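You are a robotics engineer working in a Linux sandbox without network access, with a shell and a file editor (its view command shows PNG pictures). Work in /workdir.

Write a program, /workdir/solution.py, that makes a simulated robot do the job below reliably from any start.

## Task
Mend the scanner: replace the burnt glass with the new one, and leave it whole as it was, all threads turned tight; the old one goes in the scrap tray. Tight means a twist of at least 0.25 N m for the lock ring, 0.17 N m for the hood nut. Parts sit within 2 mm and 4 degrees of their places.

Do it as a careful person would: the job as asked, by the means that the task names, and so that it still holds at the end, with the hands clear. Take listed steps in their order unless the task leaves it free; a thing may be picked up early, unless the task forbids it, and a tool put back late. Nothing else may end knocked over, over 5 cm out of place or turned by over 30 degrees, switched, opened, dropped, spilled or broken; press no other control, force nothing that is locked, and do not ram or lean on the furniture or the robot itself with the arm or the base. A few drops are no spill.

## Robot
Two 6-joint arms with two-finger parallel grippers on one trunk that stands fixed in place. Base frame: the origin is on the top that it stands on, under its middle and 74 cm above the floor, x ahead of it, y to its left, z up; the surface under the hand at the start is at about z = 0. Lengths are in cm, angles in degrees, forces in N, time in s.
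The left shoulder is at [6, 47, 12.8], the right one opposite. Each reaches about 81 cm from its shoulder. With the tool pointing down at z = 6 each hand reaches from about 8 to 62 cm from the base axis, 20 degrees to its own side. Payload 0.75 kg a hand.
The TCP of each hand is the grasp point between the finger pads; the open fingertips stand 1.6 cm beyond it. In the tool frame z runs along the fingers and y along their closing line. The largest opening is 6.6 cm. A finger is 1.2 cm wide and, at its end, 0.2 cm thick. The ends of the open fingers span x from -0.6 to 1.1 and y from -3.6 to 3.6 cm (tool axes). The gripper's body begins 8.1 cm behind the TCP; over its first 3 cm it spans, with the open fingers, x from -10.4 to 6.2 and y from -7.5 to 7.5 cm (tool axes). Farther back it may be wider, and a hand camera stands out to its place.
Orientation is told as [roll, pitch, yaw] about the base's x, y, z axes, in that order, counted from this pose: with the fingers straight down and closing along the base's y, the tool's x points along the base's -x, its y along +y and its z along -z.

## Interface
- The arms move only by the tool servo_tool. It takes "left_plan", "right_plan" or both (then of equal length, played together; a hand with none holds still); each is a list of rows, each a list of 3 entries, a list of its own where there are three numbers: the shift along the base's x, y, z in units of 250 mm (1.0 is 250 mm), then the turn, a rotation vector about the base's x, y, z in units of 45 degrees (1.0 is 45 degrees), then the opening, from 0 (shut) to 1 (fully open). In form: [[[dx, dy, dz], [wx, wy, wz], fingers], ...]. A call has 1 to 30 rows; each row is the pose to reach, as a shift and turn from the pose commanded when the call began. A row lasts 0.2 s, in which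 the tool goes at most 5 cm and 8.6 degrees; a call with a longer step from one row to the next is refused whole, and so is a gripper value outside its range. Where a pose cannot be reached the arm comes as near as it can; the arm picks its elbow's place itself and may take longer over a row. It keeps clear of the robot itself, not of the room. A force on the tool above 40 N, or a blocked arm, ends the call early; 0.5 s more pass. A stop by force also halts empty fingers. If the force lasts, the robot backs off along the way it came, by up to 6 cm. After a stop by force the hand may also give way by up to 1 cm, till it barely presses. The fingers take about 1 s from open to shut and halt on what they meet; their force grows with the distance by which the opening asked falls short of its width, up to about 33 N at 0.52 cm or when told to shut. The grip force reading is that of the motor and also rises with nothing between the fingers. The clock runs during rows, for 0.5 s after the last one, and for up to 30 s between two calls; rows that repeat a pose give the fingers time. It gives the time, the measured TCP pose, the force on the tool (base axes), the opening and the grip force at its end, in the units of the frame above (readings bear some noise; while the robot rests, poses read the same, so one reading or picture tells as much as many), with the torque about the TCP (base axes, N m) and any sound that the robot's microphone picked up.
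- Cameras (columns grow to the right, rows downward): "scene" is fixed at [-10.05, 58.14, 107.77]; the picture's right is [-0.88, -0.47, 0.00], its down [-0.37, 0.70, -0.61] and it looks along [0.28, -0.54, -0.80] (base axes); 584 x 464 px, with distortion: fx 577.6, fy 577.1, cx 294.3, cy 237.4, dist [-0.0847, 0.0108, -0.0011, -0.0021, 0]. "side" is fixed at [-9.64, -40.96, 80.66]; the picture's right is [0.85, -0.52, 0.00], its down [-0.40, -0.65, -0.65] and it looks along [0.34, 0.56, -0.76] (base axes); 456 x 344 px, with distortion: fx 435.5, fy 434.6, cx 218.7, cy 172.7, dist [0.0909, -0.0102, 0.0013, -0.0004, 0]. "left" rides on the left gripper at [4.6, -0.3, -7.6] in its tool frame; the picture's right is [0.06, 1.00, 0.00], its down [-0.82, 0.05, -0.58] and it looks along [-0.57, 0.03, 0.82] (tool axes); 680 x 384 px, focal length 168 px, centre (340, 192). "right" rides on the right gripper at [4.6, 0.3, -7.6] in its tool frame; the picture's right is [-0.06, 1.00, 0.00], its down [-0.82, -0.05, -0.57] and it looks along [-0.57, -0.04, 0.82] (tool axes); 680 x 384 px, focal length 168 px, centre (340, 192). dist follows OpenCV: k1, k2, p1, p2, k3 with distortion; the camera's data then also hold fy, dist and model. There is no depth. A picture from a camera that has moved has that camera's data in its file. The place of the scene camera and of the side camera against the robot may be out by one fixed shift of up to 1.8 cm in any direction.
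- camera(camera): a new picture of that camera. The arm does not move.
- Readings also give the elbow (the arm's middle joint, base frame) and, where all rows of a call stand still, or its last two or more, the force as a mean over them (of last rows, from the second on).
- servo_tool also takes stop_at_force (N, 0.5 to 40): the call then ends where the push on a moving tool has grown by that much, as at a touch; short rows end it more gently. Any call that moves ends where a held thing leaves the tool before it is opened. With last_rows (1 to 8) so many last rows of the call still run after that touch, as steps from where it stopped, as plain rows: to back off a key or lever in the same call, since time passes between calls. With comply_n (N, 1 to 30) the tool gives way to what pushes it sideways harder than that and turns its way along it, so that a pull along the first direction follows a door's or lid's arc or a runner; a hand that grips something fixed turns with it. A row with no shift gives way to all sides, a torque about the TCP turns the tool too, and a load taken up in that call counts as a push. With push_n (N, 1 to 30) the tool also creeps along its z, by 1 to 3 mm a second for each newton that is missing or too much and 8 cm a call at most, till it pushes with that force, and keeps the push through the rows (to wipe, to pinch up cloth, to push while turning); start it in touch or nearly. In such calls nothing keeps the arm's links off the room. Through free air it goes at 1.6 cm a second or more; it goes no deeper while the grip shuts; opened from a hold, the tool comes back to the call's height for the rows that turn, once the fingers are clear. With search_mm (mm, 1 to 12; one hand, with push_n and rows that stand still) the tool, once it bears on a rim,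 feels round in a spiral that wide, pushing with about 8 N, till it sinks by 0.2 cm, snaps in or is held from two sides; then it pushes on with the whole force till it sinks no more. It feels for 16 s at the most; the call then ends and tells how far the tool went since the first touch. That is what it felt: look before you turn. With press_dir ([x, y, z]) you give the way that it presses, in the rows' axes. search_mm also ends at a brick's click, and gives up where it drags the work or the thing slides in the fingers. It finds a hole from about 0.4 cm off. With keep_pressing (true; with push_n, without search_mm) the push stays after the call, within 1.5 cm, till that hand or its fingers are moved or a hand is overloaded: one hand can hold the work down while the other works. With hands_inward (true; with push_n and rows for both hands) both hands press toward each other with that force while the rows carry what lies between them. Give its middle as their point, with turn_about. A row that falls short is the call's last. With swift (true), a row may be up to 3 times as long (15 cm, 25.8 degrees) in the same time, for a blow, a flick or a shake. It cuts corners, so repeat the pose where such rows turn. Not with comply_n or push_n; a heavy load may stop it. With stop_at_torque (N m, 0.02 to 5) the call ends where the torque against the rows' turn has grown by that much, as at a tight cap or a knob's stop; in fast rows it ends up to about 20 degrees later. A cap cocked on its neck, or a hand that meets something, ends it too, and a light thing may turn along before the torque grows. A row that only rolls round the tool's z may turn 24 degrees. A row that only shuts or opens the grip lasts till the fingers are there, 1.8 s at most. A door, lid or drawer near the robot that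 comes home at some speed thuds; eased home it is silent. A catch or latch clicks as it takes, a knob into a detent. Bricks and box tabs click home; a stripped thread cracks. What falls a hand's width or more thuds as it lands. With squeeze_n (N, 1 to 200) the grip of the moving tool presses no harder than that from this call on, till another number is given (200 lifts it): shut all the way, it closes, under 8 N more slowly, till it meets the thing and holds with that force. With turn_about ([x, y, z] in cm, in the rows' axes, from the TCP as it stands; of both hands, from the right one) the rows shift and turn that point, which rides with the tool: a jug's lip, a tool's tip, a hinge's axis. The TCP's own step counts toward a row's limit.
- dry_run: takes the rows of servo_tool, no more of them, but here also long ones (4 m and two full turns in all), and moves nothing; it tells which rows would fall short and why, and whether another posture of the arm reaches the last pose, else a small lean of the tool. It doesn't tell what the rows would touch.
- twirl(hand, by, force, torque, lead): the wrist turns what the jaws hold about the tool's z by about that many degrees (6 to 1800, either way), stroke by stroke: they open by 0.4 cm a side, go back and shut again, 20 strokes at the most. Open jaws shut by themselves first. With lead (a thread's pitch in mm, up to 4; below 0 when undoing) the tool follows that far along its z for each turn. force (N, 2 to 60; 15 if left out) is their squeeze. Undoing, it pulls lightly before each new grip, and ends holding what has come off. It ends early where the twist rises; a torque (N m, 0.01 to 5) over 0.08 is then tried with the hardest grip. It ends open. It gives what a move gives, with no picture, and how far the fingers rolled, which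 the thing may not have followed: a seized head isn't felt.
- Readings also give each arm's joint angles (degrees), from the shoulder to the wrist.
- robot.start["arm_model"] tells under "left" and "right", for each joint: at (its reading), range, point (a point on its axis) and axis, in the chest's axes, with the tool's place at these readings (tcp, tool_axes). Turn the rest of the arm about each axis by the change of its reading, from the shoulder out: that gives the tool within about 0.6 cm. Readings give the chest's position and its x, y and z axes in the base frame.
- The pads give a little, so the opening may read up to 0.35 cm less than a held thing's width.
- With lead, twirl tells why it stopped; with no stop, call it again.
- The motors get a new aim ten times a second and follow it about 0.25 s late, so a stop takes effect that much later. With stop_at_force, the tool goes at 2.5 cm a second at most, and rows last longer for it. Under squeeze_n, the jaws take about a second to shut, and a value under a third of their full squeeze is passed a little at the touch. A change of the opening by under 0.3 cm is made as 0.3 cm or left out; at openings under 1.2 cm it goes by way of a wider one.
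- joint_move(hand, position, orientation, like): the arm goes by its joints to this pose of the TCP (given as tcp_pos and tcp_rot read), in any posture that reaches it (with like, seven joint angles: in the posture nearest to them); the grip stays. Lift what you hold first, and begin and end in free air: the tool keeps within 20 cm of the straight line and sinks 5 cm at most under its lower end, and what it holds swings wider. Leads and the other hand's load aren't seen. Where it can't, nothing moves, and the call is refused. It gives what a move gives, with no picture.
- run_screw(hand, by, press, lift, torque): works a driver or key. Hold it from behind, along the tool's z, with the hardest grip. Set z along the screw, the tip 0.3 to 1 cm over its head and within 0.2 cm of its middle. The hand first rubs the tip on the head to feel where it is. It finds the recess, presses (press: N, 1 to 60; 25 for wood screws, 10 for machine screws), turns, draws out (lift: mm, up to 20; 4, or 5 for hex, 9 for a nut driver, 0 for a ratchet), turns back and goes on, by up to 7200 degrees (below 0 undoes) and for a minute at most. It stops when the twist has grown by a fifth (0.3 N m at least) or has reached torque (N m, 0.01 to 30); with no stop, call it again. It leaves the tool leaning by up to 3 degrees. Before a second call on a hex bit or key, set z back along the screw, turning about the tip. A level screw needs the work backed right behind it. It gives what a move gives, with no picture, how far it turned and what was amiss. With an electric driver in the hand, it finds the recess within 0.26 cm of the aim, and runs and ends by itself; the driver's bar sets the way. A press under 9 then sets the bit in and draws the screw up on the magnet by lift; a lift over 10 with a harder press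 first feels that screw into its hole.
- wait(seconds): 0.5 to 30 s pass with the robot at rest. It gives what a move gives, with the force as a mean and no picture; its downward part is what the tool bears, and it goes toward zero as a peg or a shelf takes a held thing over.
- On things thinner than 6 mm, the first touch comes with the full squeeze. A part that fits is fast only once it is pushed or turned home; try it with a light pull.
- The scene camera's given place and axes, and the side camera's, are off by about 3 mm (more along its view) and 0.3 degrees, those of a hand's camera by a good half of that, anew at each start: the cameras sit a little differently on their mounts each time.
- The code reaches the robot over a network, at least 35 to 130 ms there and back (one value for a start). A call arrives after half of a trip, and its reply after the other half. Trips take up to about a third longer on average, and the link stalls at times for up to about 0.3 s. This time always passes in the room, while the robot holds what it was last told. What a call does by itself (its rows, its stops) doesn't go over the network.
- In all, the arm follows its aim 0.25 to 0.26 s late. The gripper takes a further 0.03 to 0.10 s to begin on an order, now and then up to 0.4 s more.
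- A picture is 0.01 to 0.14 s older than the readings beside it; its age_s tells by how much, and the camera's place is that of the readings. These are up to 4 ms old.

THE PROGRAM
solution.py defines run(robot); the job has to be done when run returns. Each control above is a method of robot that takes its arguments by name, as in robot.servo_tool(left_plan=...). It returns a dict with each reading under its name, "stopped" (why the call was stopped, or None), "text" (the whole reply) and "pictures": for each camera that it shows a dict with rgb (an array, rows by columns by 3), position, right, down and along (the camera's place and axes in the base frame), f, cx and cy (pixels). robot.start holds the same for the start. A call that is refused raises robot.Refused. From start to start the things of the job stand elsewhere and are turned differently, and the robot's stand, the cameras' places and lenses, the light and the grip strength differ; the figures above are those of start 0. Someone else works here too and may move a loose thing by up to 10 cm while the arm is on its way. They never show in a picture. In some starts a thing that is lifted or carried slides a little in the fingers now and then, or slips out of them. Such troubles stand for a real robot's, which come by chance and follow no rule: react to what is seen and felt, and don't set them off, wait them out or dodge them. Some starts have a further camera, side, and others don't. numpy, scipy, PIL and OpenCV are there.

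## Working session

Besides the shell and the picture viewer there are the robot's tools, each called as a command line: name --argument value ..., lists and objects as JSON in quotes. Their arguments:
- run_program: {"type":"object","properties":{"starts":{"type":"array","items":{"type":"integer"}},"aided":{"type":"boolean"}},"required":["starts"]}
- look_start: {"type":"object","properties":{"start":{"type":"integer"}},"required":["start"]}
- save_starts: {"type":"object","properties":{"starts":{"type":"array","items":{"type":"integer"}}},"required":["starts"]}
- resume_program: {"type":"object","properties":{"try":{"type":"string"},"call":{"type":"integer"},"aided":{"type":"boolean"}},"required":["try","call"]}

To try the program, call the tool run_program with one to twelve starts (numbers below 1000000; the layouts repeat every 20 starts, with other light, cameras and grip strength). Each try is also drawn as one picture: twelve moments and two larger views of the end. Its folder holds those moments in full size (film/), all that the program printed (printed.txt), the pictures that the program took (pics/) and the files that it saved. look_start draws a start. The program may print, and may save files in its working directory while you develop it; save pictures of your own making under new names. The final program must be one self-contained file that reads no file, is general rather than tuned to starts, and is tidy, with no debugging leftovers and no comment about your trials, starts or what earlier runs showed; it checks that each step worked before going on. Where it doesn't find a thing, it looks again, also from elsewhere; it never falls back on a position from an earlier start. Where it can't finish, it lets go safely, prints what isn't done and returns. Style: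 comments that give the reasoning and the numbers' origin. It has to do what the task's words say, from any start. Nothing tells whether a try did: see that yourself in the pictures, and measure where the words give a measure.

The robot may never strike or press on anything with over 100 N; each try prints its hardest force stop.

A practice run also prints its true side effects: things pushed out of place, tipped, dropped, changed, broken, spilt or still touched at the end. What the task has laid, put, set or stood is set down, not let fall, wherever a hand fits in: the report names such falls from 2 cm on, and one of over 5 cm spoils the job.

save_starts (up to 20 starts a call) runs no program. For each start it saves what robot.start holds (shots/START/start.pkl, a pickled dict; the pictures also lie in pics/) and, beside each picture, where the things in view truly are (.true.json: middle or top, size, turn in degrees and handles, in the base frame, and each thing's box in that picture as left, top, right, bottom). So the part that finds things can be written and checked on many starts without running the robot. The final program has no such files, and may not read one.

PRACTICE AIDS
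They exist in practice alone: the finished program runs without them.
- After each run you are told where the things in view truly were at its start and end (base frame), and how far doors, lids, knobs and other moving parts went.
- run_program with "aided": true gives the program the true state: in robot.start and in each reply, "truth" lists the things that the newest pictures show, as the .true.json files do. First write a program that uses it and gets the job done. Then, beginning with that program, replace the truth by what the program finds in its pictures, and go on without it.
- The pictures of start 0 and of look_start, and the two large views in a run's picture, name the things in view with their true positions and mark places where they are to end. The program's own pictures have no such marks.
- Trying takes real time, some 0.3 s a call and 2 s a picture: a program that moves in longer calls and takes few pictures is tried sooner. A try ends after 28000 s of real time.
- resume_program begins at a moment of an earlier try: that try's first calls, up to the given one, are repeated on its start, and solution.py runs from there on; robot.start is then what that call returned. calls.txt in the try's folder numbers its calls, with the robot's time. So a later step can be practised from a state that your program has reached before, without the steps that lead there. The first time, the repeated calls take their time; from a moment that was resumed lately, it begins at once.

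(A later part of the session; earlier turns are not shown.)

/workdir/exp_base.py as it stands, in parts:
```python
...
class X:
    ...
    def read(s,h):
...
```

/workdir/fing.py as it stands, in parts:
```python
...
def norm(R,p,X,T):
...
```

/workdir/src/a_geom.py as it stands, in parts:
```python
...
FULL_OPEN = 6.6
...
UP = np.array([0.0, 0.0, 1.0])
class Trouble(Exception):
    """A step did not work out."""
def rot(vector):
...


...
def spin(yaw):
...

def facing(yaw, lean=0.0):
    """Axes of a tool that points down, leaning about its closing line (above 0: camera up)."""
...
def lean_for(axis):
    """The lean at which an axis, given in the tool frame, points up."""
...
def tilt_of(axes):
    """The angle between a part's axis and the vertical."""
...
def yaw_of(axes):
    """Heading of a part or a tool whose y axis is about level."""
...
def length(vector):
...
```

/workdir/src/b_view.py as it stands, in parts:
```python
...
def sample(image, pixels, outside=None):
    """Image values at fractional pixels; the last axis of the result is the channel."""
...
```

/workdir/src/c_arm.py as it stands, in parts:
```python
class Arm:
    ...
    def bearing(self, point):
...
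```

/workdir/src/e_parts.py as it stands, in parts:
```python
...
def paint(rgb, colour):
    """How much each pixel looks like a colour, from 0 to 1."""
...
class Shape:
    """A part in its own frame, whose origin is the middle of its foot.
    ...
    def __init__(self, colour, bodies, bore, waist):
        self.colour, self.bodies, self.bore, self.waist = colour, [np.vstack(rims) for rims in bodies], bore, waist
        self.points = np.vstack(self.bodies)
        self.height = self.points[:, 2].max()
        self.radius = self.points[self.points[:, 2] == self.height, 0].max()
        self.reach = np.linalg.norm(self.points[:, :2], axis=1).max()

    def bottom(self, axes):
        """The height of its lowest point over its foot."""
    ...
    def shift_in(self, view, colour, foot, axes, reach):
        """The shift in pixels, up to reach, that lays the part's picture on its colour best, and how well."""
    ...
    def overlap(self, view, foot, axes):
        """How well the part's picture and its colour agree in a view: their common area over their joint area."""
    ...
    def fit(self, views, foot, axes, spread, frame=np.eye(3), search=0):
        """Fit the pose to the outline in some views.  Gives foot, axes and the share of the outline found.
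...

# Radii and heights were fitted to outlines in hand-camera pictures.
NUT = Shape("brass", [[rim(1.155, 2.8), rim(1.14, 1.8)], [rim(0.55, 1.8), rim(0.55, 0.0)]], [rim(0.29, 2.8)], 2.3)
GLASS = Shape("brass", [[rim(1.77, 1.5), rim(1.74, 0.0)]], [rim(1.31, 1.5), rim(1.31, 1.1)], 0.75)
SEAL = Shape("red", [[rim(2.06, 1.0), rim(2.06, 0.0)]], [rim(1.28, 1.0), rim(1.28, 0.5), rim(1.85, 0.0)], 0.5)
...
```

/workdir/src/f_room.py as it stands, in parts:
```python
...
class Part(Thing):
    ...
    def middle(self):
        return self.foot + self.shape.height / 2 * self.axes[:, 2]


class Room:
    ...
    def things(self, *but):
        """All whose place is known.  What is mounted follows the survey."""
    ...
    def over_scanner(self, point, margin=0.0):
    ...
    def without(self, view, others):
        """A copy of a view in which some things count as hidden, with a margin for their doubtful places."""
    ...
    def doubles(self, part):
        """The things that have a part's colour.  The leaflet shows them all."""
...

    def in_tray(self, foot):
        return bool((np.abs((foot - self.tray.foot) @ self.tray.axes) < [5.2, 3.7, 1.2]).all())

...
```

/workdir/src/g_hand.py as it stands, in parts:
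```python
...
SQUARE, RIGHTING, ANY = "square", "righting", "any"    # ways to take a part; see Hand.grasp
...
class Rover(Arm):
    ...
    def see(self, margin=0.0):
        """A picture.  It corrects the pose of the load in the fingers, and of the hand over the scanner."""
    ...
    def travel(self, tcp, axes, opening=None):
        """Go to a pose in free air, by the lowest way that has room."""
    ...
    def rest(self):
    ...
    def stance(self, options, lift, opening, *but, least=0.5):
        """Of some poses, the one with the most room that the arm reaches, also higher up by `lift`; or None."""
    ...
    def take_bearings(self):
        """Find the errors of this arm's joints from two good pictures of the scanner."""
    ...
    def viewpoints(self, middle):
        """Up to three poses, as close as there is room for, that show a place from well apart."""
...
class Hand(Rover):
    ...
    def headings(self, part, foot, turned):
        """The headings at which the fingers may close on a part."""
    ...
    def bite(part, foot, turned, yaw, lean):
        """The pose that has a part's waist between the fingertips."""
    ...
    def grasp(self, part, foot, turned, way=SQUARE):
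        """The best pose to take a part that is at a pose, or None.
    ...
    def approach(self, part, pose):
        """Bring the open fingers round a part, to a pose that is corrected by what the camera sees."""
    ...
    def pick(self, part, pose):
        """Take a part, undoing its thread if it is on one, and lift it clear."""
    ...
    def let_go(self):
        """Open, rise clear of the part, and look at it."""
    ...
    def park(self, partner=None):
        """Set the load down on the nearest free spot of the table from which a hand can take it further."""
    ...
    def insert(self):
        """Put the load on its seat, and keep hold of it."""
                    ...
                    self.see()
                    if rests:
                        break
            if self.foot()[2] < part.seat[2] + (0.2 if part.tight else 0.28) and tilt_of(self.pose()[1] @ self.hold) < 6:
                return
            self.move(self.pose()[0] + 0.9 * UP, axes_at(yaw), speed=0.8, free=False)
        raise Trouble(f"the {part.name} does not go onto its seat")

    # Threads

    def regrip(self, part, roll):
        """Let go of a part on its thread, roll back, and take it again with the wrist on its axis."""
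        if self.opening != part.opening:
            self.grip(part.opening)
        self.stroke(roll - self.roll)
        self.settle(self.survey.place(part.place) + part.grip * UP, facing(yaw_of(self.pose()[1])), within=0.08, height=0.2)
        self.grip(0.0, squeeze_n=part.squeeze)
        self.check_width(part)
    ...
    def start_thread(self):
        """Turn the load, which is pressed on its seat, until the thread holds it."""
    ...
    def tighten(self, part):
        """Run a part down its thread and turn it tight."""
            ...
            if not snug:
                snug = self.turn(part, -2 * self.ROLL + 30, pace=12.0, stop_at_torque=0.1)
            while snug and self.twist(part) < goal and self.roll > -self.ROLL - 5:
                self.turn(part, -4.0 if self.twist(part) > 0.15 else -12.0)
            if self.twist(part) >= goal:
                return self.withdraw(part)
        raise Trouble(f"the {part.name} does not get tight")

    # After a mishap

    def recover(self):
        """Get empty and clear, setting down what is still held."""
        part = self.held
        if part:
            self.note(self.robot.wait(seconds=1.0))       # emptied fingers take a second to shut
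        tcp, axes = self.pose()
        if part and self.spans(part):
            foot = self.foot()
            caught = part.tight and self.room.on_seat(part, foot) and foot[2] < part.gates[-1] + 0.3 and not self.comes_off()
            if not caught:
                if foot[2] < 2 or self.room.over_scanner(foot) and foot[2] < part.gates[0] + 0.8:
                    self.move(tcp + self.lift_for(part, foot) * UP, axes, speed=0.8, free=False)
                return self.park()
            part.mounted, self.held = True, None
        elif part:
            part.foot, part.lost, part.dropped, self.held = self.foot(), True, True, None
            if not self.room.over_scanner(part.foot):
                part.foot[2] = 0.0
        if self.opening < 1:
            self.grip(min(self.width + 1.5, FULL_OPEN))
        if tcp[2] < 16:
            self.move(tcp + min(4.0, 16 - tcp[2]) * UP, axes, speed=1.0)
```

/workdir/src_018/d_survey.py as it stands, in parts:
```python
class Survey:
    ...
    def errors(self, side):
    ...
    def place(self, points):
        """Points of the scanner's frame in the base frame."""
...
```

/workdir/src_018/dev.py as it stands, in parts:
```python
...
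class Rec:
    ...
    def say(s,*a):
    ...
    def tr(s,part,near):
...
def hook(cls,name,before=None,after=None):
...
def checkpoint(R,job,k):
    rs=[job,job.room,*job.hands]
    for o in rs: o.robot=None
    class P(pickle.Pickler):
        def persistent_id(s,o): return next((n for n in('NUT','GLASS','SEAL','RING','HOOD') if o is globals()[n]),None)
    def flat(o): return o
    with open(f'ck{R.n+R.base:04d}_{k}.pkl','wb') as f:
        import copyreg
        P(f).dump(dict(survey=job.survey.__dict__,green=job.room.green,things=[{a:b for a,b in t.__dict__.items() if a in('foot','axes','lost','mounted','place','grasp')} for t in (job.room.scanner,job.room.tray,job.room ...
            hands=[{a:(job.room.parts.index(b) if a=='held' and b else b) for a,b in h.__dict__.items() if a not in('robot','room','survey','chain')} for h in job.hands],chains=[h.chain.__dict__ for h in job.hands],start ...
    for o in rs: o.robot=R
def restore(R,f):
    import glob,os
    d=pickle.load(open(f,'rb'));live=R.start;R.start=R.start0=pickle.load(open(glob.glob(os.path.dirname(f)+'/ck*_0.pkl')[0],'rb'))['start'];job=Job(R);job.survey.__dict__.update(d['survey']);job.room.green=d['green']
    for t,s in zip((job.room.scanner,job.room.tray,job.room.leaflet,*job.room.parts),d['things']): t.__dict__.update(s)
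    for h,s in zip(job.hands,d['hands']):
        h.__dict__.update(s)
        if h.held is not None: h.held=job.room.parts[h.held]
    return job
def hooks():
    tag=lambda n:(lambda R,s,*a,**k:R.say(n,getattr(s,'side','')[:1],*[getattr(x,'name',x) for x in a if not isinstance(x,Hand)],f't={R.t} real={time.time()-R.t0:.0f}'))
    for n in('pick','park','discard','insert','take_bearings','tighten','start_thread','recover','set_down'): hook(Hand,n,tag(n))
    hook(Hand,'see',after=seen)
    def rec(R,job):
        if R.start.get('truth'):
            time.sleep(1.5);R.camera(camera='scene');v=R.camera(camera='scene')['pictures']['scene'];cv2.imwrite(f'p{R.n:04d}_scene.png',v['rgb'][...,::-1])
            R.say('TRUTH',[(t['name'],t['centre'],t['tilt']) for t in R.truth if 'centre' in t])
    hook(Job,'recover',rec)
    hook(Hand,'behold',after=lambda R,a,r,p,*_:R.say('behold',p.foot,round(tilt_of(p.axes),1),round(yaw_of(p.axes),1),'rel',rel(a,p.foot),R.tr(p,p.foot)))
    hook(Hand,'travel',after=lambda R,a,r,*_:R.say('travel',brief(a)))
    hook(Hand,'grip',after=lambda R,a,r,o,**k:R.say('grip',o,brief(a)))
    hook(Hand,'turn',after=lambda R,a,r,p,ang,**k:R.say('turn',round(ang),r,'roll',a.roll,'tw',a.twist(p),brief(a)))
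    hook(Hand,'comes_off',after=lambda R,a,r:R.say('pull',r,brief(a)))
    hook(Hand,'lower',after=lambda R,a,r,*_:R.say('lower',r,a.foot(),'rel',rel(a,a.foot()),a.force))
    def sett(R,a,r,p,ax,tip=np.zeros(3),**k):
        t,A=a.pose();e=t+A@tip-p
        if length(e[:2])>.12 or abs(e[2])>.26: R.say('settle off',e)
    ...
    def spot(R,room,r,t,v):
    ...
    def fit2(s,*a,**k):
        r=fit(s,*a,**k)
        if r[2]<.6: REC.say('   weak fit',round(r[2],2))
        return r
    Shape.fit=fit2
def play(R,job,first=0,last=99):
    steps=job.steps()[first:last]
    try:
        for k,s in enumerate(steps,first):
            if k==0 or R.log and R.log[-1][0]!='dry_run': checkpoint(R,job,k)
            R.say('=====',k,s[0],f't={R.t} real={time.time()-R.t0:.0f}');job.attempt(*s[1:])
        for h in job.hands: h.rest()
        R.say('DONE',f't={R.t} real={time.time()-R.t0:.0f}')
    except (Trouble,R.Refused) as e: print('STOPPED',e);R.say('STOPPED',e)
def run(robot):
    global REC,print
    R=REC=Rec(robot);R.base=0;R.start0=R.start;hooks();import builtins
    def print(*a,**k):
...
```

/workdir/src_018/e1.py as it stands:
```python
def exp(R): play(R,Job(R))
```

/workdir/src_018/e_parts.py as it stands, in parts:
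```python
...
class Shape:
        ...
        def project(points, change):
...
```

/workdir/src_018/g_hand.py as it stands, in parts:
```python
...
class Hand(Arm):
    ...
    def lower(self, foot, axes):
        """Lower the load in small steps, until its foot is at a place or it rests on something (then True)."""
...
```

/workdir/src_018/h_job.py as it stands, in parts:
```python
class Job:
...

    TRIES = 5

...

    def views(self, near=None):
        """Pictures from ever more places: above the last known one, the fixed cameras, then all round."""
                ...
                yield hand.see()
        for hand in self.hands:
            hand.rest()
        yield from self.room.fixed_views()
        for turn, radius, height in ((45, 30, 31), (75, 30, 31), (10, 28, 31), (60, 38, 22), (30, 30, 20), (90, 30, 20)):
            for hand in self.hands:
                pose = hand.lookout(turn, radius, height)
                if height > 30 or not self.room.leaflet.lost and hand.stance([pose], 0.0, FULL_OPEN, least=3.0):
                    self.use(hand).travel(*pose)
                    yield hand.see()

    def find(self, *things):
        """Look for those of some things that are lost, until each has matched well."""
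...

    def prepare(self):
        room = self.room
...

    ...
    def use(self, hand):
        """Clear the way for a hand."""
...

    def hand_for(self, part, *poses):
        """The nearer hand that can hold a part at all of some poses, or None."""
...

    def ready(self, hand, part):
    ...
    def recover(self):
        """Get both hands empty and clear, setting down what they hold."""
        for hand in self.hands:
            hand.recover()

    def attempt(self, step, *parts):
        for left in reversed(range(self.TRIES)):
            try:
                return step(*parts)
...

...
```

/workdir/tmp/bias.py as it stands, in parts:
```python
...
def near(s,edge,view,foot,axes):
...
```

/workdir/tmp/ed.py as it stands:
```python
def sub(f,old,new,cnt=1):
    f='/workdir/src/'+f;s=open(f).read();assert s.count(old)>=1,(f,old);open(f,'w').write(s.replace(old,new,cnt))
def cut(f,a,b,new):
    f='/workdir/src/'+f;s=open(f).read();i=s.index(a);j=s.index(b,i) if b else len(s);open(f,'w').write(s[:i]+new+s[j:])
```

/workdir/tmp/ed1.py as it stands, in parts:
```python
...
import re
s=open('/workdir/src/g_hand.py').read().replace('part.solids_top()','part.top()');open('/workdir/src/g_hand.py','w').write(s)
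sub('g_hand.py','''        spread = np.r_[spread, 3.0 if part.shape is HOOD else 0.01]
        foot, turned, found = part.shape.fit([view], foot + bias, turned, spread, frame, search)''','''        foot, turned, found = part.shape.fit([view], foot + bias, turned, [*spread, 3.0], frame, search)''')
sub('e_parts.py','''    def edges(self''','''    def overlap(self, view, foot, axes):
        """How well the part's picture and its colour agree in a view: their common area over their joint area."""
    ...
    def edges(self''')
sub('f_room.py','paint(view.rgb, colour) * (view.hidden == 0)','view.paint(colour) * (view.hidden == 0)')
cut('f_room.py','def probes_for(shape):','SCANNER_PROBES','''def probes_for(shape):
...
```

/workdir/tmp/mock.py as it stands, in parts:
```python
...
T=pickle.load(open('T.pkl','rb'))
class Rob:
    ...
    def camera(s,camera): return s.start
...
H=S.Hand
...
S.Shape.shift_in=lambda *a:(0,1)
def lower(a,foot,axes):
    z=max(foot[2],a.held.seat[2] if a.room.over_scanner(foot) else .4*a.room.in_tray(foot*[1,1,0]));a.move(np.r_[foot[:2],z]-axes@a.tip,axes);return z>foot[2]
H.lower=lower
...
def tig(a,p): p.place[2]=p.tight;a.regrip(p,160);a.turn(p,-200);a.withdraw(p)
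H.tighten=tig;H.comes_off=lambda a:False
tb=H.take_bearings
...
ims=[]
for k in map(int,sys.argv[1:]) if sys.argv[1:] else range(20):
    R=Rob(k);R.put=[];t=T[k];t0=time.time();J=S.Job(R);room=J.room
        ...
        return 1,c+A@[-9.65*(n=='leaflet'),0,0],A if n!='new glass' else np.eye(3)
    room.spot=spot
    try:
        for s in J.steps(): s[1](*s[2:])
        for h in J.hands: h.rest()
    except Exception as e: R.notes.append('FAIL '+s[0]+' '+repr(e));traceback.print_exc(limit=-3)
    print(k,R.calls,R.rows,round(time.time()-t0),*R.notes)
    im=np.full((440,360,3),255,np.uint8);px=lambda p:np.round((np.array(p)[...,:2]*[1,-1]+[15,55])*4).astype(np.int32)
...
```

```bash
cd /workdir/tmp; cat > ed2.py <<'EOF'
from ed import *
cut('h_job.py','    def views(self','        for hand in self.hands:\n            hand.rest()\n        yield from','''    def nearest(self, point):
        """Both hands, the nearer one first; the left one if that makes no odds."""
        return sorted(self.hands, key=lambda hand: length(hand.chain.shoulder - point) - (hand.side == "left"))

    def views(self, near=None):
        """Pictures from ever more places: above the last known one, the fixed cameras, then all round."""
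        if near is not None:
            hand = self.nearest(near)[0]
            above = np.r_[near[:2] + 0.15 * (hand.chain.shoulder - near)[:2], 18.0]
            pose = hand.stance([(above, facing(hand.bearing(near) + turn)) for turn in range(-90, 91, 30)], 0.0, FULL_OPEN, least=2.0)
            if pose:
                self.use(hand).travel(*pose, FULL_OPEN)
                yield hand.see()
''')
cut('h_job.py','    def prepare(self','    def prepare(self','''    def locate(self, part):
        """Make sure that a part's place is known and, after a fall, how it lies."""
        self.find(part)
        if part.dropped:
            hand = next((hand for hand in self.nearest(part.foot) if len(hand.viewpoints(part.middle())) > 1), None)
            if hand is None:
                part.lost = True
                part.decoys.append(part.foot)
                raise Trouble(f"neither hand can get a close look at the {part.name}")
            self.ready(hand).examine(part)
        self.room.things()

''')
cut('h_job.py','    def hand_for(self','    def recover(self','''    def ready(self, hand):
        if not self.use(hand).surveyed:
            hand.take_bearings()
        return hand

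    def choose(self, part, hands, ways):
        """The first of some hands that can take a part in the first of some ways, and its pose for that."""
        for way, hand in product(ways, hands):
            if hand.grasp(part, part.foot, part.axes, way):
                self.ready(hand)
                self.room.things()            # taking bearings has refined the scanner's place
                if pose := hand.grasp(part, part.foot, part.axes, way):
                    return hand, pose
        return None, None

    def take(self, part):
        """Pick a part up anyhow."""
        hand, pose = self.choose(part, self.nearest(part.foot), (SQUARE, RIGHTING, ANY))
        if hand is None:
            part.dropped = not part.mounted   # look at it afresh
            raise Trouble(f"neither hand can get at the {part.name}")
        hand.pick(part, pose)
        return hand

    def fetch(self, part, goal, ways=(SQUARE,)):
        """Pick a part up with a hand that can bring it to a goal.

        Where that cannot be done at once, it is first turned up, or passed on by way of the table."""
        takers = [hand for hand in self.nearest(goal[0]) if hand.grasp(part, *goal)]
        if not takers:
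            raise Trouble(f"neither hand can bring the {part.name} to its place")
        for _ in range(5):                    # turning it up from its head takes two
            self.locate(part)
            hand, pose = self.choose(part, takers, ways)
            if hand:
                hand.pick(part, pose)
                return hand
            self.take(part).park(takers[0])
        raise Trouble(f"the {part.name} cannot be taken as it lies")

    def take_off(self, part):
        self.locate(part)
        if self.room.over_scanner(part.foot, part.shape.radius + 1.0):
            self.take(part).park()
            self.locate(part)

    def discard(self, part):
        tray = self.room.tray
        self.find(tray)
        self.locate(part)
        if not self.room.in_tray(part.middle()):
            self.fetch(part, (tray.foot + 0.4 * UP, np.eye(3)), (SQUARE, RIGHTING)).discard()
            self.locate(part)
        if not self.room.in_tray(part.middle()):
            raise Trouble(f"the {part.name} is not in the tray")

    def put_on(self, part):
        if part.mounted:                      # its thread has taken, but is not tight yet
            hand, pose = self.choose(part, self.nearest(part.foot), [SQUARE])
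            if hand is None:
                raise Trouble(f"neither hand can get at the {part.name}")
            hand.approach(part, pose)
            return hand.tighten(part)
        hand = self.fetch(part, (self.survey.place(part.seat), self.survey.axes))
        hand.insert()
        if part.tight:
            hand.start_thread()
            hand.tighten(part)
        else:
            hand.leave_seated()

''')
sub('h_job.py','''        """Get both hands empty and clear, setting down what they hold."""
        for hand in self.hands:
            hand.recover()
''','''        """Get both hands empty and clear, setting down what they hold."""
        for hand, _ in product(self.hands, range(3)):
            try:
                hand.recover()
            except (Trouble, self.robot.Refused) as trouble:
                print(trouble)
''')
cut('h_job.py','        for hand, _ in product(self.hands, range(3)):','    def attempt','''        for hand in self.hands:
            for _ in range(4):
                try:
                    hand.recover()
                    break
                except (Trouble, self.robot.Refused) as trouble:
                    print(trouble)
            if hand.held:
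                raise Trouble(f"the {hand.held.name} cannot be set down")

''')
sub('h_job.py','TRIES = 5','TRIES = 8')
sub('f_room.py','''    def in_tray(self, foot):
        return bool((np.abs((foot - self.tray.foot) @ self.tray.axes) < [5.2, 3.7, 1.2]).all())''','''    def in_tray(self, point):
        return bool((np.abs((point - self.tray.foot) @ self.tray.axes) < [6.0, 4.5, 2.5]).all())''')
sub('g_hand.py','''    # Threads
''','''    def leave_seated(self):
        """Let go of a part on its seat, and see that it sits.  One picture tells its distance only roughly."""
        part = self.held
        self.let_go()
        off, ray = part.foot - self.survey.place(part.seat), part.foot - self.camera(self.survey.errors(self.side))[0]
        along = off @ ray / length(ray)
        if length(off - along * ray / length(ray)) > 0.17 or abs(along) > 0.4 or tilt_of(part.axes) > 6:
            part.dropped = True
            raise Trouble(f"the {part.name} does not sit right")
        part.mounted = True

    # Threads
''')
sub('g_hand.py','''    # After a mishap
''','''    # After a mishap

    def examine(self, part):
        """Tell how a fallen part lies, from pictures taken close by from several sides."""
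        views = []
        for pose in self.viewpoints(part.middle()):
            self.travel(*pose, FULL_OPEN)
            views.append(self.room.without(self.see(), self.room.doubles(part)))
        score, foot, axes = part.shape.identify(views, part.middle())
        if score < 0.3:
            part.lost = True
            part.decoys.append(part.foot)
            raise Trouble(f"what looked like the {part.name} is something else")
        part.foot, part.axes, part.dropped, part.decoys = foot, axes, False, []
''')
# dev
s=open('/workdir/src/dev.py').read()
s=s.replace("'mounted','place','grasp')","'mounted','place','grasp','dropped','decoys')")
s=s.replace("for n in('pick','park','discard','insert','take_bearings','tighten','start_thread','recover','set_down')","for n in('pick','park','discard','insert','take_bearings','tighten','start_thread','recover','set_down','examine')")
s=s.replace("*[getattr(x,'name',x) for x in a if not isinstance(x,Hand)]","*[getattr(x,'name',x) for x in a if not isinstance(x,(Hand,tuple))]")
s=s.replace("""    for h,s in zip(job.hands,d['hands']):""","""    if isinstance(job.hood.grasp,np.ndarray): job.hood.grasp=(yaw_of(job.hood.grasp),round(lean_for(job.hood.grasp[2])))
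    for h,s in zip(job.hands,d['hands']):""")
s=s.replace("""    hook(Hand,'travel',""","""    hook(Hand,'examine',after=lambda R,a,r,p,*_:R.say('examined',p.middle(),p.axes[:,2],round(tilt_of(p.axes),1),round(yaw_of(p.axes),1),R.tr(p,p.foot)))
    hook(Hand,'travel',""")
s=s.replace("""    Shape.fit=fit2""","""    Shape.fit=fit2
    ov=Shape.overlap
    def ov2(s,*a):
        r=ov(s,*a)
        if r<.7 and not getattr(REC,'quiet',0): REC.say('   weak overlap',round(r,2))
        return r
    Shape.overlap=ov2
    def quiet(v): return lambda R,*a,**k:setattr(R,'quiet',v)
    if hasattr(Shape,'identify'):
        idf=Shape.identify
        def id2(s,*a):
            REC.quiet=1;t=time.time();r=idf(s,*a);REC.quiet=0;REC.say('   identify',round(r[0],2),round(time.time()-t,1));return r
        Shape.identify=id2""")
s=s.replace("if r[2]<.6: REC","if r[2]<.6 and not getattr(REC,'quiet',0): REC")
open('/workdir/src/dev.py','w').write(s)
s=open('mock.py').read()
s=s.replace('def lower(a,foot,axes):','def lower(a,foot,axes,tip):').replace("a.room.over_scanner(foot) else .4*a.room.in_tray(foot*[1,1,0]));","a.room.over_scanner(foot) else .4*a.room.in_tray(foot*[1,1,0])-a.held.shape.bottom(axes@a.hold));")
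s=s.replace("H.tighten=tig;","H.tighten=tig;H.spans=lambda *a:True;")
open('mock.py','w').write(s)
EOF
python3 ed2.py; cd ..; ./build.sh e1.py; cd tmp; time python3 mock.py 2>&1 | cut -c1-400
```

```text
Traceback (most recent call last):
  File "/workdir/solution.py", line 1764, in put_on
    hand.leave_seated()
    ~~~~~~~~~~~~~~~~~^^
  File "/workdir/solution.py", line 1491, in leave_seated
    off, ray = part.foot - self.survey.place(part.seat), part.foot - self.camera(self.survey.errors(self.side))[0]
                                                                     ~~~~~~~~~~~^^^^^^^^^^^^^^^^^^^^^^^^^^^^^^^
  File "/workdir/solution.py", line 329, in camera
    return tips + turned @ (self.mount[0] - TIP * UP), turned @ self.mount[1]
                            ~~~~~~~~~~^^^
TypeError: 'NoneType' object is not subscriptable
Traceback (most recent call last):
  File "/workdir/solution.py", line 1764, in put_on
    hand.leave_seated()
    ~~~~~~~~~~~~~~~~~^^
  File "/workdir/solution.py", line 1491, in leave_seated
    off, ray = part.foot - self.survey.place(part.seat), part.foot - self.camera(self.survey.errors(self.side))[0]
                                                                     ~~~~~~~~~~~^^^^^^^^^^^^^^^^^^^^^^^^^^^^^^^
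  File "/workdir/solution.py", line 329, in camera
    return tips + turned @ (self.mount[0] - TIP * UP), turned @ self.mount[1]
                            ~~~~~~~~~~^^^
TypeError: 'NoneType' object is not subscriptable
Traceback (most recent call last):
  File "/workdir/solution.py", line 1764, in put_on
    hand.leave_seated()
    ~~~~~~~~~~~~~~~~~^^
  File "/workdir/solution.py", line 1491, in leave_seated
    off, ray = part.foot - self.survey.place(part.seat), part.foot - self.camera(self.survey.errors(self.side))[0]
                                                                     ~~~~~~~~~~~^^^^^^^^^^^^^^^^^^^^^^^^^^^^^^^
  File "/workdir/solution.py", line 329, in camera
    return tips + turned @ (self.mount[0] - TIP * UP), turned @ self.mount[1]
                            ~~~~~~~~~~^^^
TypeError: 'NoneType' object is not subscriptable
Traceback (most recent call last):
  File "/workdir/solution.py", line 1764, in put_on
    hand.leave_seated()
    ~~~~~~~~~~~~~~~~~^^
  File "/workdir/solution.py", line 1491, in leave_seated
    off, ray = part.foot - self.survey.place(part.seat), part.foot - self.camera(self.survey.errors(self.side))[0]
                                                                     ~~~~~~~~~~~^^^^^^^^^^^^^^^^^^^^^^^^^^^^^^^
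  File "/workdir/solution.py", line 329, in camera
    return tips + turned @ (self.mount[0] - TIP * UP), turned @ self.mount[1]
                            ~~~~~~~~~~^^^
TypeError: 'NoneType' object is not subscriptable
Traceback (most recent call last):
  File "/workdir/solution.py", line 1764, in put_on
    hand.leave_seated()
    ~~~~~~~~~~~~~~~~~^^
  File "/workdir/solution.py", line 1491, in leave_seated
    off, ray = part.foot - self.survey.place(part.seat), part.foot - self.camera(self.survey.errors(self.side))[0]
                                                                     ~~~~~~~~~~~^^^^^^^^^^^^^^^^^^^^^^^^^^^^^^^
  File "/workdir/solution.py", line 329, in camera
    return tips + turned @ (self.mount[0] - TIP * UP), turned @ self.mount[1]
                            ~~~~~~~~~~^^^
TypeError: 'NoneType' object is not subscriptable
Traceback (most recent call last):
  File "/workdir/solution.py", line 1764, in put_on
    hand.leave_seated()
    ~~~~~~~~~~~~~~~~~^^
  File "/workdir/solution.py", line 1491, in leave_seated
    off, ray = part.foot - self.survey.place(part.seat), part.foot - self.camera(self.survey.errors(self.side))[0]
                                                                     ~~~~~~~~~~~^^^^^^^^^^^^^^^^^^^^^^^^^^^^^^^
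  File "/workdir/solution.py", line 329, in camera
    return tips + turned @ (self.mount[0] - TIP * UP), turned @ self.mount[1]
                            ~~~~~~~~~~^^^
TypeError: 'NoneType' object is not subscriptable
Traceback (most recent call last):
  File "/workdir/solution.py", line 1764, in put_on
    hand.leave_seated()
    ~~~~~~~~~~~~~~~~~^^
  File "/workdir/solution.py", line 1491, in leave_seated
    off, ray = part.foot - self.survey.place(part.seat), part.foot - self.camera(self.survey.errors(self.side))[0]
                                                                     ~~~~~~~~~~~^^^^^^^^^^^^^^^^^^^^^^^^^^^^^^^
  File "/workdir/solution.py", line 329, in camera
    return tips + turned @ (self.mount[0] - TIP * UP), turned @ self.mount[1]
                            ~~~~~~~~~~^^^
TypeError: 'NoneType' object is not subscriptable
Traceback (most recent call last):
  File "/workdir/solution.py", line 1764, in put_on
    hand.leave_seated()
    ~~~~~~~~~~~~~~~~~^^
  File "/workdir/solution.py", line 1491, in leave_seated
    off, ray = part.foot - self.survey.place(part.seat), part.foot - self.camera(self.survey.errors(self.side))[0]
                                                                     ~~~~~~~~~~~^^^^^^^^^^^^^^^^^^^^^^^^^^^^^^^
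  File "/workdir/solution.py", line 329, in camera
    return tips + turned @ (self.mount[0] - TIP * UP), turned @ self.mount[1]
                            ~~~~~~~~~~^^^
TypeError: 'NoneType' object is not subscriptable
Traceback (most recent call last):
  File "/workdir/solution.py", line 1764, in put_on
    hand.leave_seated()
    ~~~~~~~~~~~~~~~~~^^
  File "/workdir/solution.py", line 1491, in leave_seated
    off, ray = part.foot - self.survey.place(part.seat), part.foot - self.camera(self.survey.errors(self.side))[0]
                                                                     ~~~~~~~~~~~^^^^^^^^^^^^^^^^^^^^^^^^^^^^^^^
  File "/workdir/solution.py", line 329, in camera
    return tips + turned @ (self.mount[0] - TIP * UP), turned @ self.mount[1]
                            ~~~~~~~~~~^^^
TypeError: 'NoneType' object is not subscriptable
Traceback (most recent call last):
  File "/workdir/solution.py", line 1764, in put_on
    hand.leave_seated()
    ~~~~~~~~~~~~~~~~~^^
  File "/workdir/solution.py", line 1491, in leave_seated
    off, ray = part.foot - self.survey.place(part.seat), part.foot - self.camera(self.survey.errors(self.side))[0]
                                                                     ~~~~~~~~~~~^^^^^^^^^^^^^^^^^^^^^^^^^^^^^^^
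  File "/workdir/solution.py", line 329, in camera
    return tips + turned @ (self.mount[0] - TIP * UP), turned @ self.mount[1]
                            ~~~~~~~~~~^^^
TypeError: 'NoneType' object is not subscriptable
Traceback (most recent call last):
  File "/workdir/solution.py", line 1764, in put_on
    hand.leave_seated()
    ~~~~~~~~~~~~~~~~~^^
  File "/workdir/solution.py", line 1491, in leave_seated
    off, ray = part.foot - self.survey.place(part.seat), part.foot - self.camera(self.survey.errors(self.side))[0]
                                                                     ~~~~~~~~~~~^^^^^^^^^^^^^^^^^^^^^^^^^^^^^^^
  File "/workdir/solution.py", line 329, in camera
    return tips + turned @ (self.mount[0] - TIP * UP), turned @ self.mount[1]
                            ~~~~~~~~~~^^^
TypeError: 'NoneType' object is not subscriptable
Traceback (most recent call last):
  File "/workdir/solution.py", line 1764, in put_on
    hand.leave_seated()
    ~~~~~~~~~~~~~~~~~^^
  File "/workdir/solution.py", line 1491, in leave_seated
    off, ray = part.foot - self.survey.place(part.seat), part.foot - self.camera(self.survey.errors(self.side))[0]
                                                                     ~~~~~~~~~~~^^^^^^^^^^^^^^^^^^^^^^^^^^^^^^^
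  File "/workdir/solution.py", line 329, in camera
    return tips + turned @ (self.mount[0] - TIP * UP), turned @ self.mount[1]
                            ~~~~~~~~~~^^^
TypeError: 'NoneType' object is not subscriptable
Traceback (most recent call last):
  File "/workdir/solution.py", line 1764, in put_on
    hand.leave_seated()
    ~~~~~~~~~~~~~~~~~^^
  File "/workdir/solution.py", line 1491, in leave_seated
    off, ray = part.foot - self.survey.place(part.seat), part.foot - self.camera(self.survey.errors(self.side))[0]
                                                                     ~~~~~~~~~~~^^^^^^^^^^^^^^^^^^^^^^^^^^^^^^^
  File "/workdir/solution.py", line 329, in camera
    return tips + turned @ (self.mount[0] - TIP * UP), turned @ self.mount[1]
                            ~~~~~~~~~~^^^
TypeError: 'NoneType' object is not subscriptable
Traceback (most recent call last):
  File "/workdir/solution.py", line 1764, in put_on
    hand.leave_seated()
    ~~~~~~~~~~~~~~~~~^^
  File "/workdir/solution.py", line 1491, in leave_seated
    off, ray = part.foot - self.survey.place(part.seat), part.foot - self.camera(self.survey.errors(self.side))[0]
                                                                     ~~~~~~~~~~~^^^^^^^^^^^^^^^^^^^^^^^^^^^^^^^
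  File "/workdir/solution.py", line 329, in camera
    return tips + turned @ (self.mount[0] - TIP * UP), turned @ self.mount[1]
                            ~~~~~~~~~~^^^
TypeError: 'NoneType' object is not subscriptable
Traceback (most recent call last):
  File "/workdir/solution.py", line 1764, in put_on
    hand.leave_seated()
    ~~~~~~~~~~~~~~~~~^^
  File "/workdir/solution.py", line 1491, in leave_seated
    off, ray = part.foot - self.survey.place(part.seat), part.foot - self.camera(self.survey.errors(self.side))[0]
                                                                     ~~~~~~~~~~~^^^^^^^^^^^^^^^^^^^^^^^^^^^^^^^
  File "/workdir/solution.py", line 329, in camera
    return tips + turned @ (self.mount[0] - TIP * UP), turned @ self.mount[1]
                            ~~~~~~~~~~^^^
TypeError: 'NoneType' object is not subscriptable
Traceback (most recent call last):
  File "/workdir/solution.py", line 1764, in put_on
    hand.leave_seated()
    ~~~~~~~~~~~~~~~~~^^
  File "/workdir/solution.py", line 1491, in leave_seated
    off, ray = part.foot - self.survey.place(part.seat), part.foot - self.camera(self.survey.errors(self.side))[0]
                                                                     ~~~~~~~~~~~^^^^^^^^^^^^^^^^^^^^^^^^^^^^^^^
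  File "/workdir/solution.py", line 329, in camera
    return tips + turned @ (self.mount[0] - TIP * UP), turned @ self.mount[1]
                            ~~~~~~~~~~^^^
TypeError: 'NoneType' object is not subscriptable
Traceback (most recent call last):
  File "/workdir/solution.py", line 1764, in put_on
    hand.leave_seated()
    ~~~~~~~~~~~~~~~~~^^
  File "/workdir/solution.py", line 1491, in leave_seated
    off, ray = part.foot - self.survey.place(part.seat), part.foot - self.camera(self.survey.errors(self.side))[0]
                                                                     ~~~~~~~~~~~^^^^^^^^^^^^^^^^^^^^^^^^^^^^^^^
  File "/workdir/solution.py", line 329, in camera
    return tips + turned @ (self.mount[0] - TIP * UP), turned @ self.mount[1]
                            ~~~~~~~~~~^^^
TypeError: 'NoneType' object is not subscriptable
Traceback (most recent call last):
  File "/workdir/solution.py", line 1764, in put_on
    hand.leave_seated()
    ~~~~~~~~~~~~~~~~~^^
  File "/workdir/solution.py", line 1491, in leave_seated
    off, ray = part.foot - self.survey.place(part.seat), part.foot - self.camera(self.survey.errors(self.side))[0]
                                                                     ~~~~~~~~~~~^^^^^^^^^^^^^^^^^^^^^^^^^^^^^^^
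  File "/workdir/solution.py", line 329, in camera
    return tips + turned @ (self.mount[0] - TIP * UP), turned @ self.mount[1]
                            ~~~~~~~~~~^^^
TypeError: 'NoneType' object is not subscriptable
Traceback (most recent call last):
  File "/workdir/solution.py", line 1764, in put_on
    hand.leave_seated()
    ~~~~~~~~~~~~~~~~~^^
  File "/workdir/solution.py", line 1491, in leave_seated
    off, ray = part.foot - self.survey.place(part.seat), part.foot - self.camera(self.survey.errors(self.side))[0]
                                                                     ~~~~~~~~~~~^^^^^^^^^^^^^^^^^^^^^^^^^^^^^^^
  File "/workdir/solution.py", line 329, in camera
    return tips + turned @ (self.mount[0] - TIP * UP), turned @ self.mount[1]
                            ~~~~~~~~~~^^^
TypeError: 'NoneType' object is not subscriptable
Traceback (most recent call last):
  File "/workdir/solution.py", line 1764, in put_on
    hand.leave_seated()
    ~~~~~~~~~~~~~~~~~^^
  File "/workdir/solution.py", line 1491, in leave_seated
    off, ray = part.foot - self.survey.place(part.seat), part.foot - self.camera(self.survey.errors(self.side))[0]
                                                                     ~~~~~~~~~~~^^^^^^^^^^^^^^^^^^^^^^^^^^^^^^^
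  File "/workdir/solution.py", line 329, in camera
    return tips + turned @ (self.mount[0] - TIP * UP), turned @ self.mount[1]
                            ~~~~~~~~~~^^^
TypeError: 'NoneType' object is not subscriptable
0 93 919 5 l:hood(24,21) r:hood(36,-10) l:hood(37,15) l:lock(12,16) l:seal(18,26) r:burnt(24,-16) l:new FAIL put on the new glass TypeError("'NoneType' object is not subscriptable")
1 95 933 7 l:hood(27,11) r:hood(19,-22) r:hood(7,-19) r:lock(27,-25) r:seal(-3,-22) r:burnt(37,-36) l:new FAIL put on the new glass TypeError("'NoneType' object is not subscriptable")
2 94 917 7 l:hood(9,22) r:hood(3,-21) l:hood(0,20) l:lock(25,25) l:seal(27,34) r:burnt(14,-21) l:new FAIL put on the new glass TypeError("'NoneType' object is not subscriptable")
3 106 994 7 l:hood(27,26) l:hood(12,16) l:hood(8,23) l:lock(34,28) l:seal(27,34) l:burnt(20,-7) r:burnt(24,-22) l:new FAIL put on the new glass TypeError("'NoneType' object is not subscriptable")
4 100 1046 7 l:hood(24,17) r:hood(24,-16) l:hood(13,16) l:lock(24,28) l:seal(3,20) r:burnt(45,-25) l:new FAIL put on the new glass TypeError("'NoneType' object is not subscriptable")
5 94 990 7 l:hood(18,17) r:hood(15,-16) l:hood(5,20) l:lock(22,23) l:seal(24,32) r:burnt(35,-25) l:new FAIL put on the new glass TypeError("'NoneType' object is not subscriptable")
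6 104 1008 7 l:hood(30,26) l:hood(16,11) l:hood(21,29) l:lock(31,34) l:seal(5,20) l:burnt(16,-1) r:burnt(31,-20) l:new FAIL put on the new glass TypeError("'NoneType' object is not subscriptable")
7 98 1054 6 l:hood(30,22) r:hood(18,-9) l:hood(17,17) l:lock(30,29) l:seal(6,20) r:burnt(30,-17) l:new FAIL put on the new glass TypeError("'NoneType' object is not subscriptable")
8 99 1050 7 l:hood(12,16) r:hood(19,-16) l:hood(18,24) l:lock(4,19) l:seal(31,31) r:burnt(20,-31) l:new FAIL put on the new glass TypeError("'NoneType' object is not subscriptable")
9 96 918 7 l:hood(15,22) r:hood(26,-7) l:hood(3,20) l:lock(25,19) l:seal(22,27) r:burnt(26,-21) l:new FAIL put on the new glass TypeError("'NoneType' object is not subscriptable")
10 104 969 8 l:hood(18,26) l:hood(24,26) l:hood(30,44) l:lock(24,34) l:seal(-5,24) l:burnt(19,-7) r:burnt(29,-18) l:new FAIL put on the new glass TypeError("'NoneType' object is not subscriptable")
11 101 946 9 l:hood(3,20) l:hood(24,26) l:hood(-5,25) l:lock(24,34) l:seal(30,46) l:burnt(18,-7) r:burnt(30,-21) l:new FAIL put on the new glass TypeError("'NoneType' object is not subscriptable")
12 107 1029 9 l:hood(18,26) l:hood(28,4) l:hood(1,20) l:lock(27,23) l:seal(-6,27) l:burnt(27,-4) r:burnt(31,-22) l:new FAIL put on the new glass TypeError("'NoneType' object is not subscriptable")
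13 95 973 6 l:hood(24,22) r:hood(24,-11) l:hood(12,16) l:lock(24,29) l:seal(5,23) r:burnt(42,-13) l:new FAIL put on the new glass TypeError("'NoneType' object is not subscriptable")
14 93 961 5 l:hood(33,17) r:hood(34,-16) l:hood(22,2) l:lock(43,17) l:seal(24,17) r:burnt(47,-32) l:new FAIL put on the new glass TypeError("'NoneType' object is not subscriptable")
15 98 1001 6 l:hood(24,17) r:hood(15,-15) l:hood(37,11) l:lock(17,17) l:seal(27,23) r:burnt(28,-19) l:new FAIL put on the new glass TypeError("'NoneType' object is not subscriptable")
16 107 1070 8 l:hood(19,26) l:hood(8,22) l:hood(-1,20) l:lock(22,34) l:seal(30,48) l:burnt(30,-4) r:burnt(17,-12) l:new FAIL put on the new glass TypeError("'NoneType' object is not subscriptable")
17 103 981 6 l:hood(24,26) l:hood(37,17) l:hood(33,29) l:lock(13,25) l:seal(5,20) l:burnt(20,-7) r:burnt(20,-23) l:new FAIL put on the new glass TypeError("'NoneType' object is not subscriptable")
18 99 1039 5 l:hood(27,17) r:hood(30,-16) l:hood(17,11) l:lock(11,20) l:seal(30,29) r:burnt(29,-34) l:new FAIL put on the new glass TypeError("'NoneType' object is not subscriptable")
19 95 940 6 l:hood(18,22) r:hood(23,-10) l:hood(0,20) l:lock(22,28) l:seal(28,37) r:burnt(14,-21) l:new FAIL put on the new glass TypeError("'NoneType' object is not subscriptable")
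real	2m16.012s
user	2m14.200s
sys	0m0.629s
```

```bash
cd /workdir/tmp; cat > ed3.py <<'EOF'
from ed import *
sub('e_parts.py','''        self.reach = np.linalg.norm(self.points[:, :2], axis=1).max()
''','''        self.reach = np.linalg.norm(self.points[:, :2], axis=1).max()
        self.centre = self.points[:, 2].mean() * UP
''')
sub('e_parts.py','''

# Radii and heights''','''
    def identify(self, views, middle):
        """Score, foot and axes of the pose that fits some views best, for a part that lies anyhow near a place."""
        def heat(view):
            size = view.focal[0] * self.radius / length(middle - view.position)
            blurred = cv2.GaussianBlur(view.paint(self.colour) * (view.hidden == 0), (0, 0), size)
            return sample(blurred, view.project(grid), outside=0)

        def rough(axes):
            return -sum(self.shift_in(view, view.paint(self.colour), middle - axes @ self.centre, axes, 10)[1] for view in views)

        def refined(axes):
            foot, axes, found = self.fit(views, middle - axes @ self.centre, axes, [0.5, 0.5, 0.5, 10, 10, 10], search=10)
            return (found + np.mean([self.overlap(view, foot, axes) for view in views])) / 2, foot, axes

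        grid = middle + np.stack(np.meshgrid(*[np.arange(-3, 3.1, 0.25)] * 3), -1).reshape(25, -1, 3)
        middle = grid.reshape(-1, 3)[sum(map(heat, views)).argmax()]
        rolls = range(0, 180, 15) if self.reach > 2 * self.radius else [0]
        turns = [spin(yaw) @ rot([0, tilt, 0]) @ spin(roll) for tilt in (0, 180, 30, 60, 90, 120, 150)
                 for yaw in range(0, 360 if tilt % 180 else 1, 30) for roll in rolls[::3 if tilt % 180 else 1]]
        best = sorted(turns, key=rough)[:4]
        # Front and back have much the same outline, so each guess is also tried end for end.
        return max((refined(axes @ rot([0, flip, 0])) for axes in best for flip in (0, 180)), key=lambda fit: fit[0])


# Radii and heights''')
sub('f_room.py','return self.foot + self.shape.height / 2 * self.axes[:, 2]','return self.foot + self.axes @ self.shape.centre')
s=open('mock.py').read()
s=s.replace("room.spot=spot","room.spot=spot\n    for h in J.hands: h.mount=(np.array([4.6,0,-7.6]),np.eye(3))").replace(";traceback.print_exc(limit=-3)","").replace("print(k,R.calls,R.rows,round(time.time()-t0),*R.notes)","print(k,R.calls,R.rows,round(time.time()-t0),*[n for n in R.notes if n[1]!=':' or '-v' in sys.argv])").replace("map(int,sys.argv[1:]) if sys.argv[1:] else range(20)","[int(a) for a in sys.argv[1:] if a!='-v'] or range(20)")
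open('mock.py','w').write(s)
s=open('/workdir/src/dev.py').read()
s=s.replace("R.say('examined',p.middle(),","R.say('examined',p.foot+p.axes[:,2]*p.shape.height/2,")
open('/workdir/src/dev.py','w').write(s)
EOF
python3 ed3.py; cat > ../src/e8.py <<'EOF'
# lay parts on their side and head, look at them, and let the job turn them up again
def exp(R):
    job=restore(R,'/workdir/runs/018_start9/ck0261_7.pkl');R.base=260
    room=job.room;room.things()
    def tip_over(part):
        hand=job.use(job.nearest(part.foot)[0]);opts=[]
        for yaw in hand.headings(part,part.foot,part.axes):
            for lean in (-52,38):
                pose=hand.bite(part,part.foot,part.axes,yaw,lean);other=facing(yaw,-14-lean)
                if (other@pose[1].T@part.axes)[2,2]<part.axes[2,2]-.5: opts.append(pose)
        pose=hand.stance(opts,4,part.opening,part)
        hand.pick(part,pose);lean=-14-round(lean_for(pose[1][2]))
        hand.laying=lambda yaws=range(0,360,15):[facing(y,lean) for y in yaws]
        try: hand.park()
        finally: del hand.laying
        R.say('EXPECT',part.name,part.foot+part.axes[:,2]*part.shape.height/2,part.axes[:,2])
        pickle.dump((part.name,part.foot,part.axes),open(f'exp{R.n:04d}.pk','wb'))
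        f,a=part.foot,part.axes
        job.locate(part)
        if part.axes[:,2]@a[:,2]<-.5:
            R.say('WRONG WAY ROUND');part.foot=part.foot+part.axes[:,2]*part.shape.height;part.axes=part.axes@rot([0,180,0])
    for part in PARTS(job):
        try:
            for k in range(2):
                R.say('=====',part.name,k,f't={R.t} real={time.time()-R.t0:.0f}');tip_over(part)
            R.say('===== up again')
            for k in range(2):
                job.take(part).park();a=part.axes;job.locate(part)
                if part.axes[:,2]@a[:,2]<-.5:
                    R.say('WRONG WAY ROUND');part.foot=part.foot+part.axes[:,2]*part.shape.height;part.axes=part.axes@rot([0,180,0])
        except Exception as e:
            R.say('FAILED',traceback.format_exc(limit=-3));job.recover()
def PARTS(job): return job.new,job.seal,job.nuts[0],job.ring
EOF
cd ..; ./build.sh e8.py; cd tmp; (python3 mock.py 0 1 2 3 4 5 6 7 8 9 & python3 mock.py 10 11 12 13 14 15 16 17 18 19; wait) 2>&1 | cut -c1-200
```

```text
0 170 1494 8
1 174 1525 9
2 172 1542 10
3 183 1562 9
4 179 1655 9
5 170 1587 12
6 180 1589 11
7 178 1716 11
8 177 1685 11
9 174 1526 10
10 181 1625 14
11 176 1556 12
12 182 1583 12
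13 170 1545 9
14 171 1520 9
15 174 1566 10
16 186 1735 15
17 178 1531 9
18 179 1648 9
19 174 1554 10
```

resume_program --try "018_start9" --call 260 --aided true

```text
start 9: the program ran to its end; ended at 655 s after 149 calls; force stops 0; side effects: none; picture: runs/022_start9/film.png
truly, at the start (base frame, cm): new glass middle [13.0, 32.7, 0.8], turned 48.0 degrees; air hood middle [14.5, 5.0, 9.4], turned -90.0 degrees; lock ring middle [14.5, 5.0, 8.3], turned -90.0 degrees; hood nut middle [14.5, 12.0, 8.0], turned -90.0 degrees; hood nut middle [14.5, -2.0, 8.0], turned -90.0 degrees; burnt glass middle [14.5, 5.0, 8.0], turned -90.0 degrees; scrap tray top [25.9, -21.2, 0.4], turned -92.0 degrees; leaflet middle [43.0, 20.2, 13.3], turned -87.0 degrees; scrap tray middle [25.9, -21.2, 1.3], turned -92.0 degrees
truly, at the end (base frame, cm): new glass middle [18.5, 27.4, 1.8], turned -46.0 degrees; seal ring middle [30.5, 48.2, 2.1], turned 14.0 degrees; air hood middle [26.7, 4.4, 3.2], turned -77.0 degrees; lock ring middle [0.8, 16.3, 2.7], turned -75.0 degrees; hood nut middle [2.5, 25.2, 1.2], turned -106.0 degrees; hood nut middle [11.7, -13.3, 1.4], turned 27.0 degrees; burnt glass middle [26.1, -21.2, 1.2], turned -90.0 degrees; scrap tray top [26.0, -21.1, 0.4], turned -92.0 degrees; scrap tray middle [26.0, -21.1, 1.3], turned -92.0 degrees; leaflet middle [43.0, 20.2, 13.3], turned -87.0 degrees
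```

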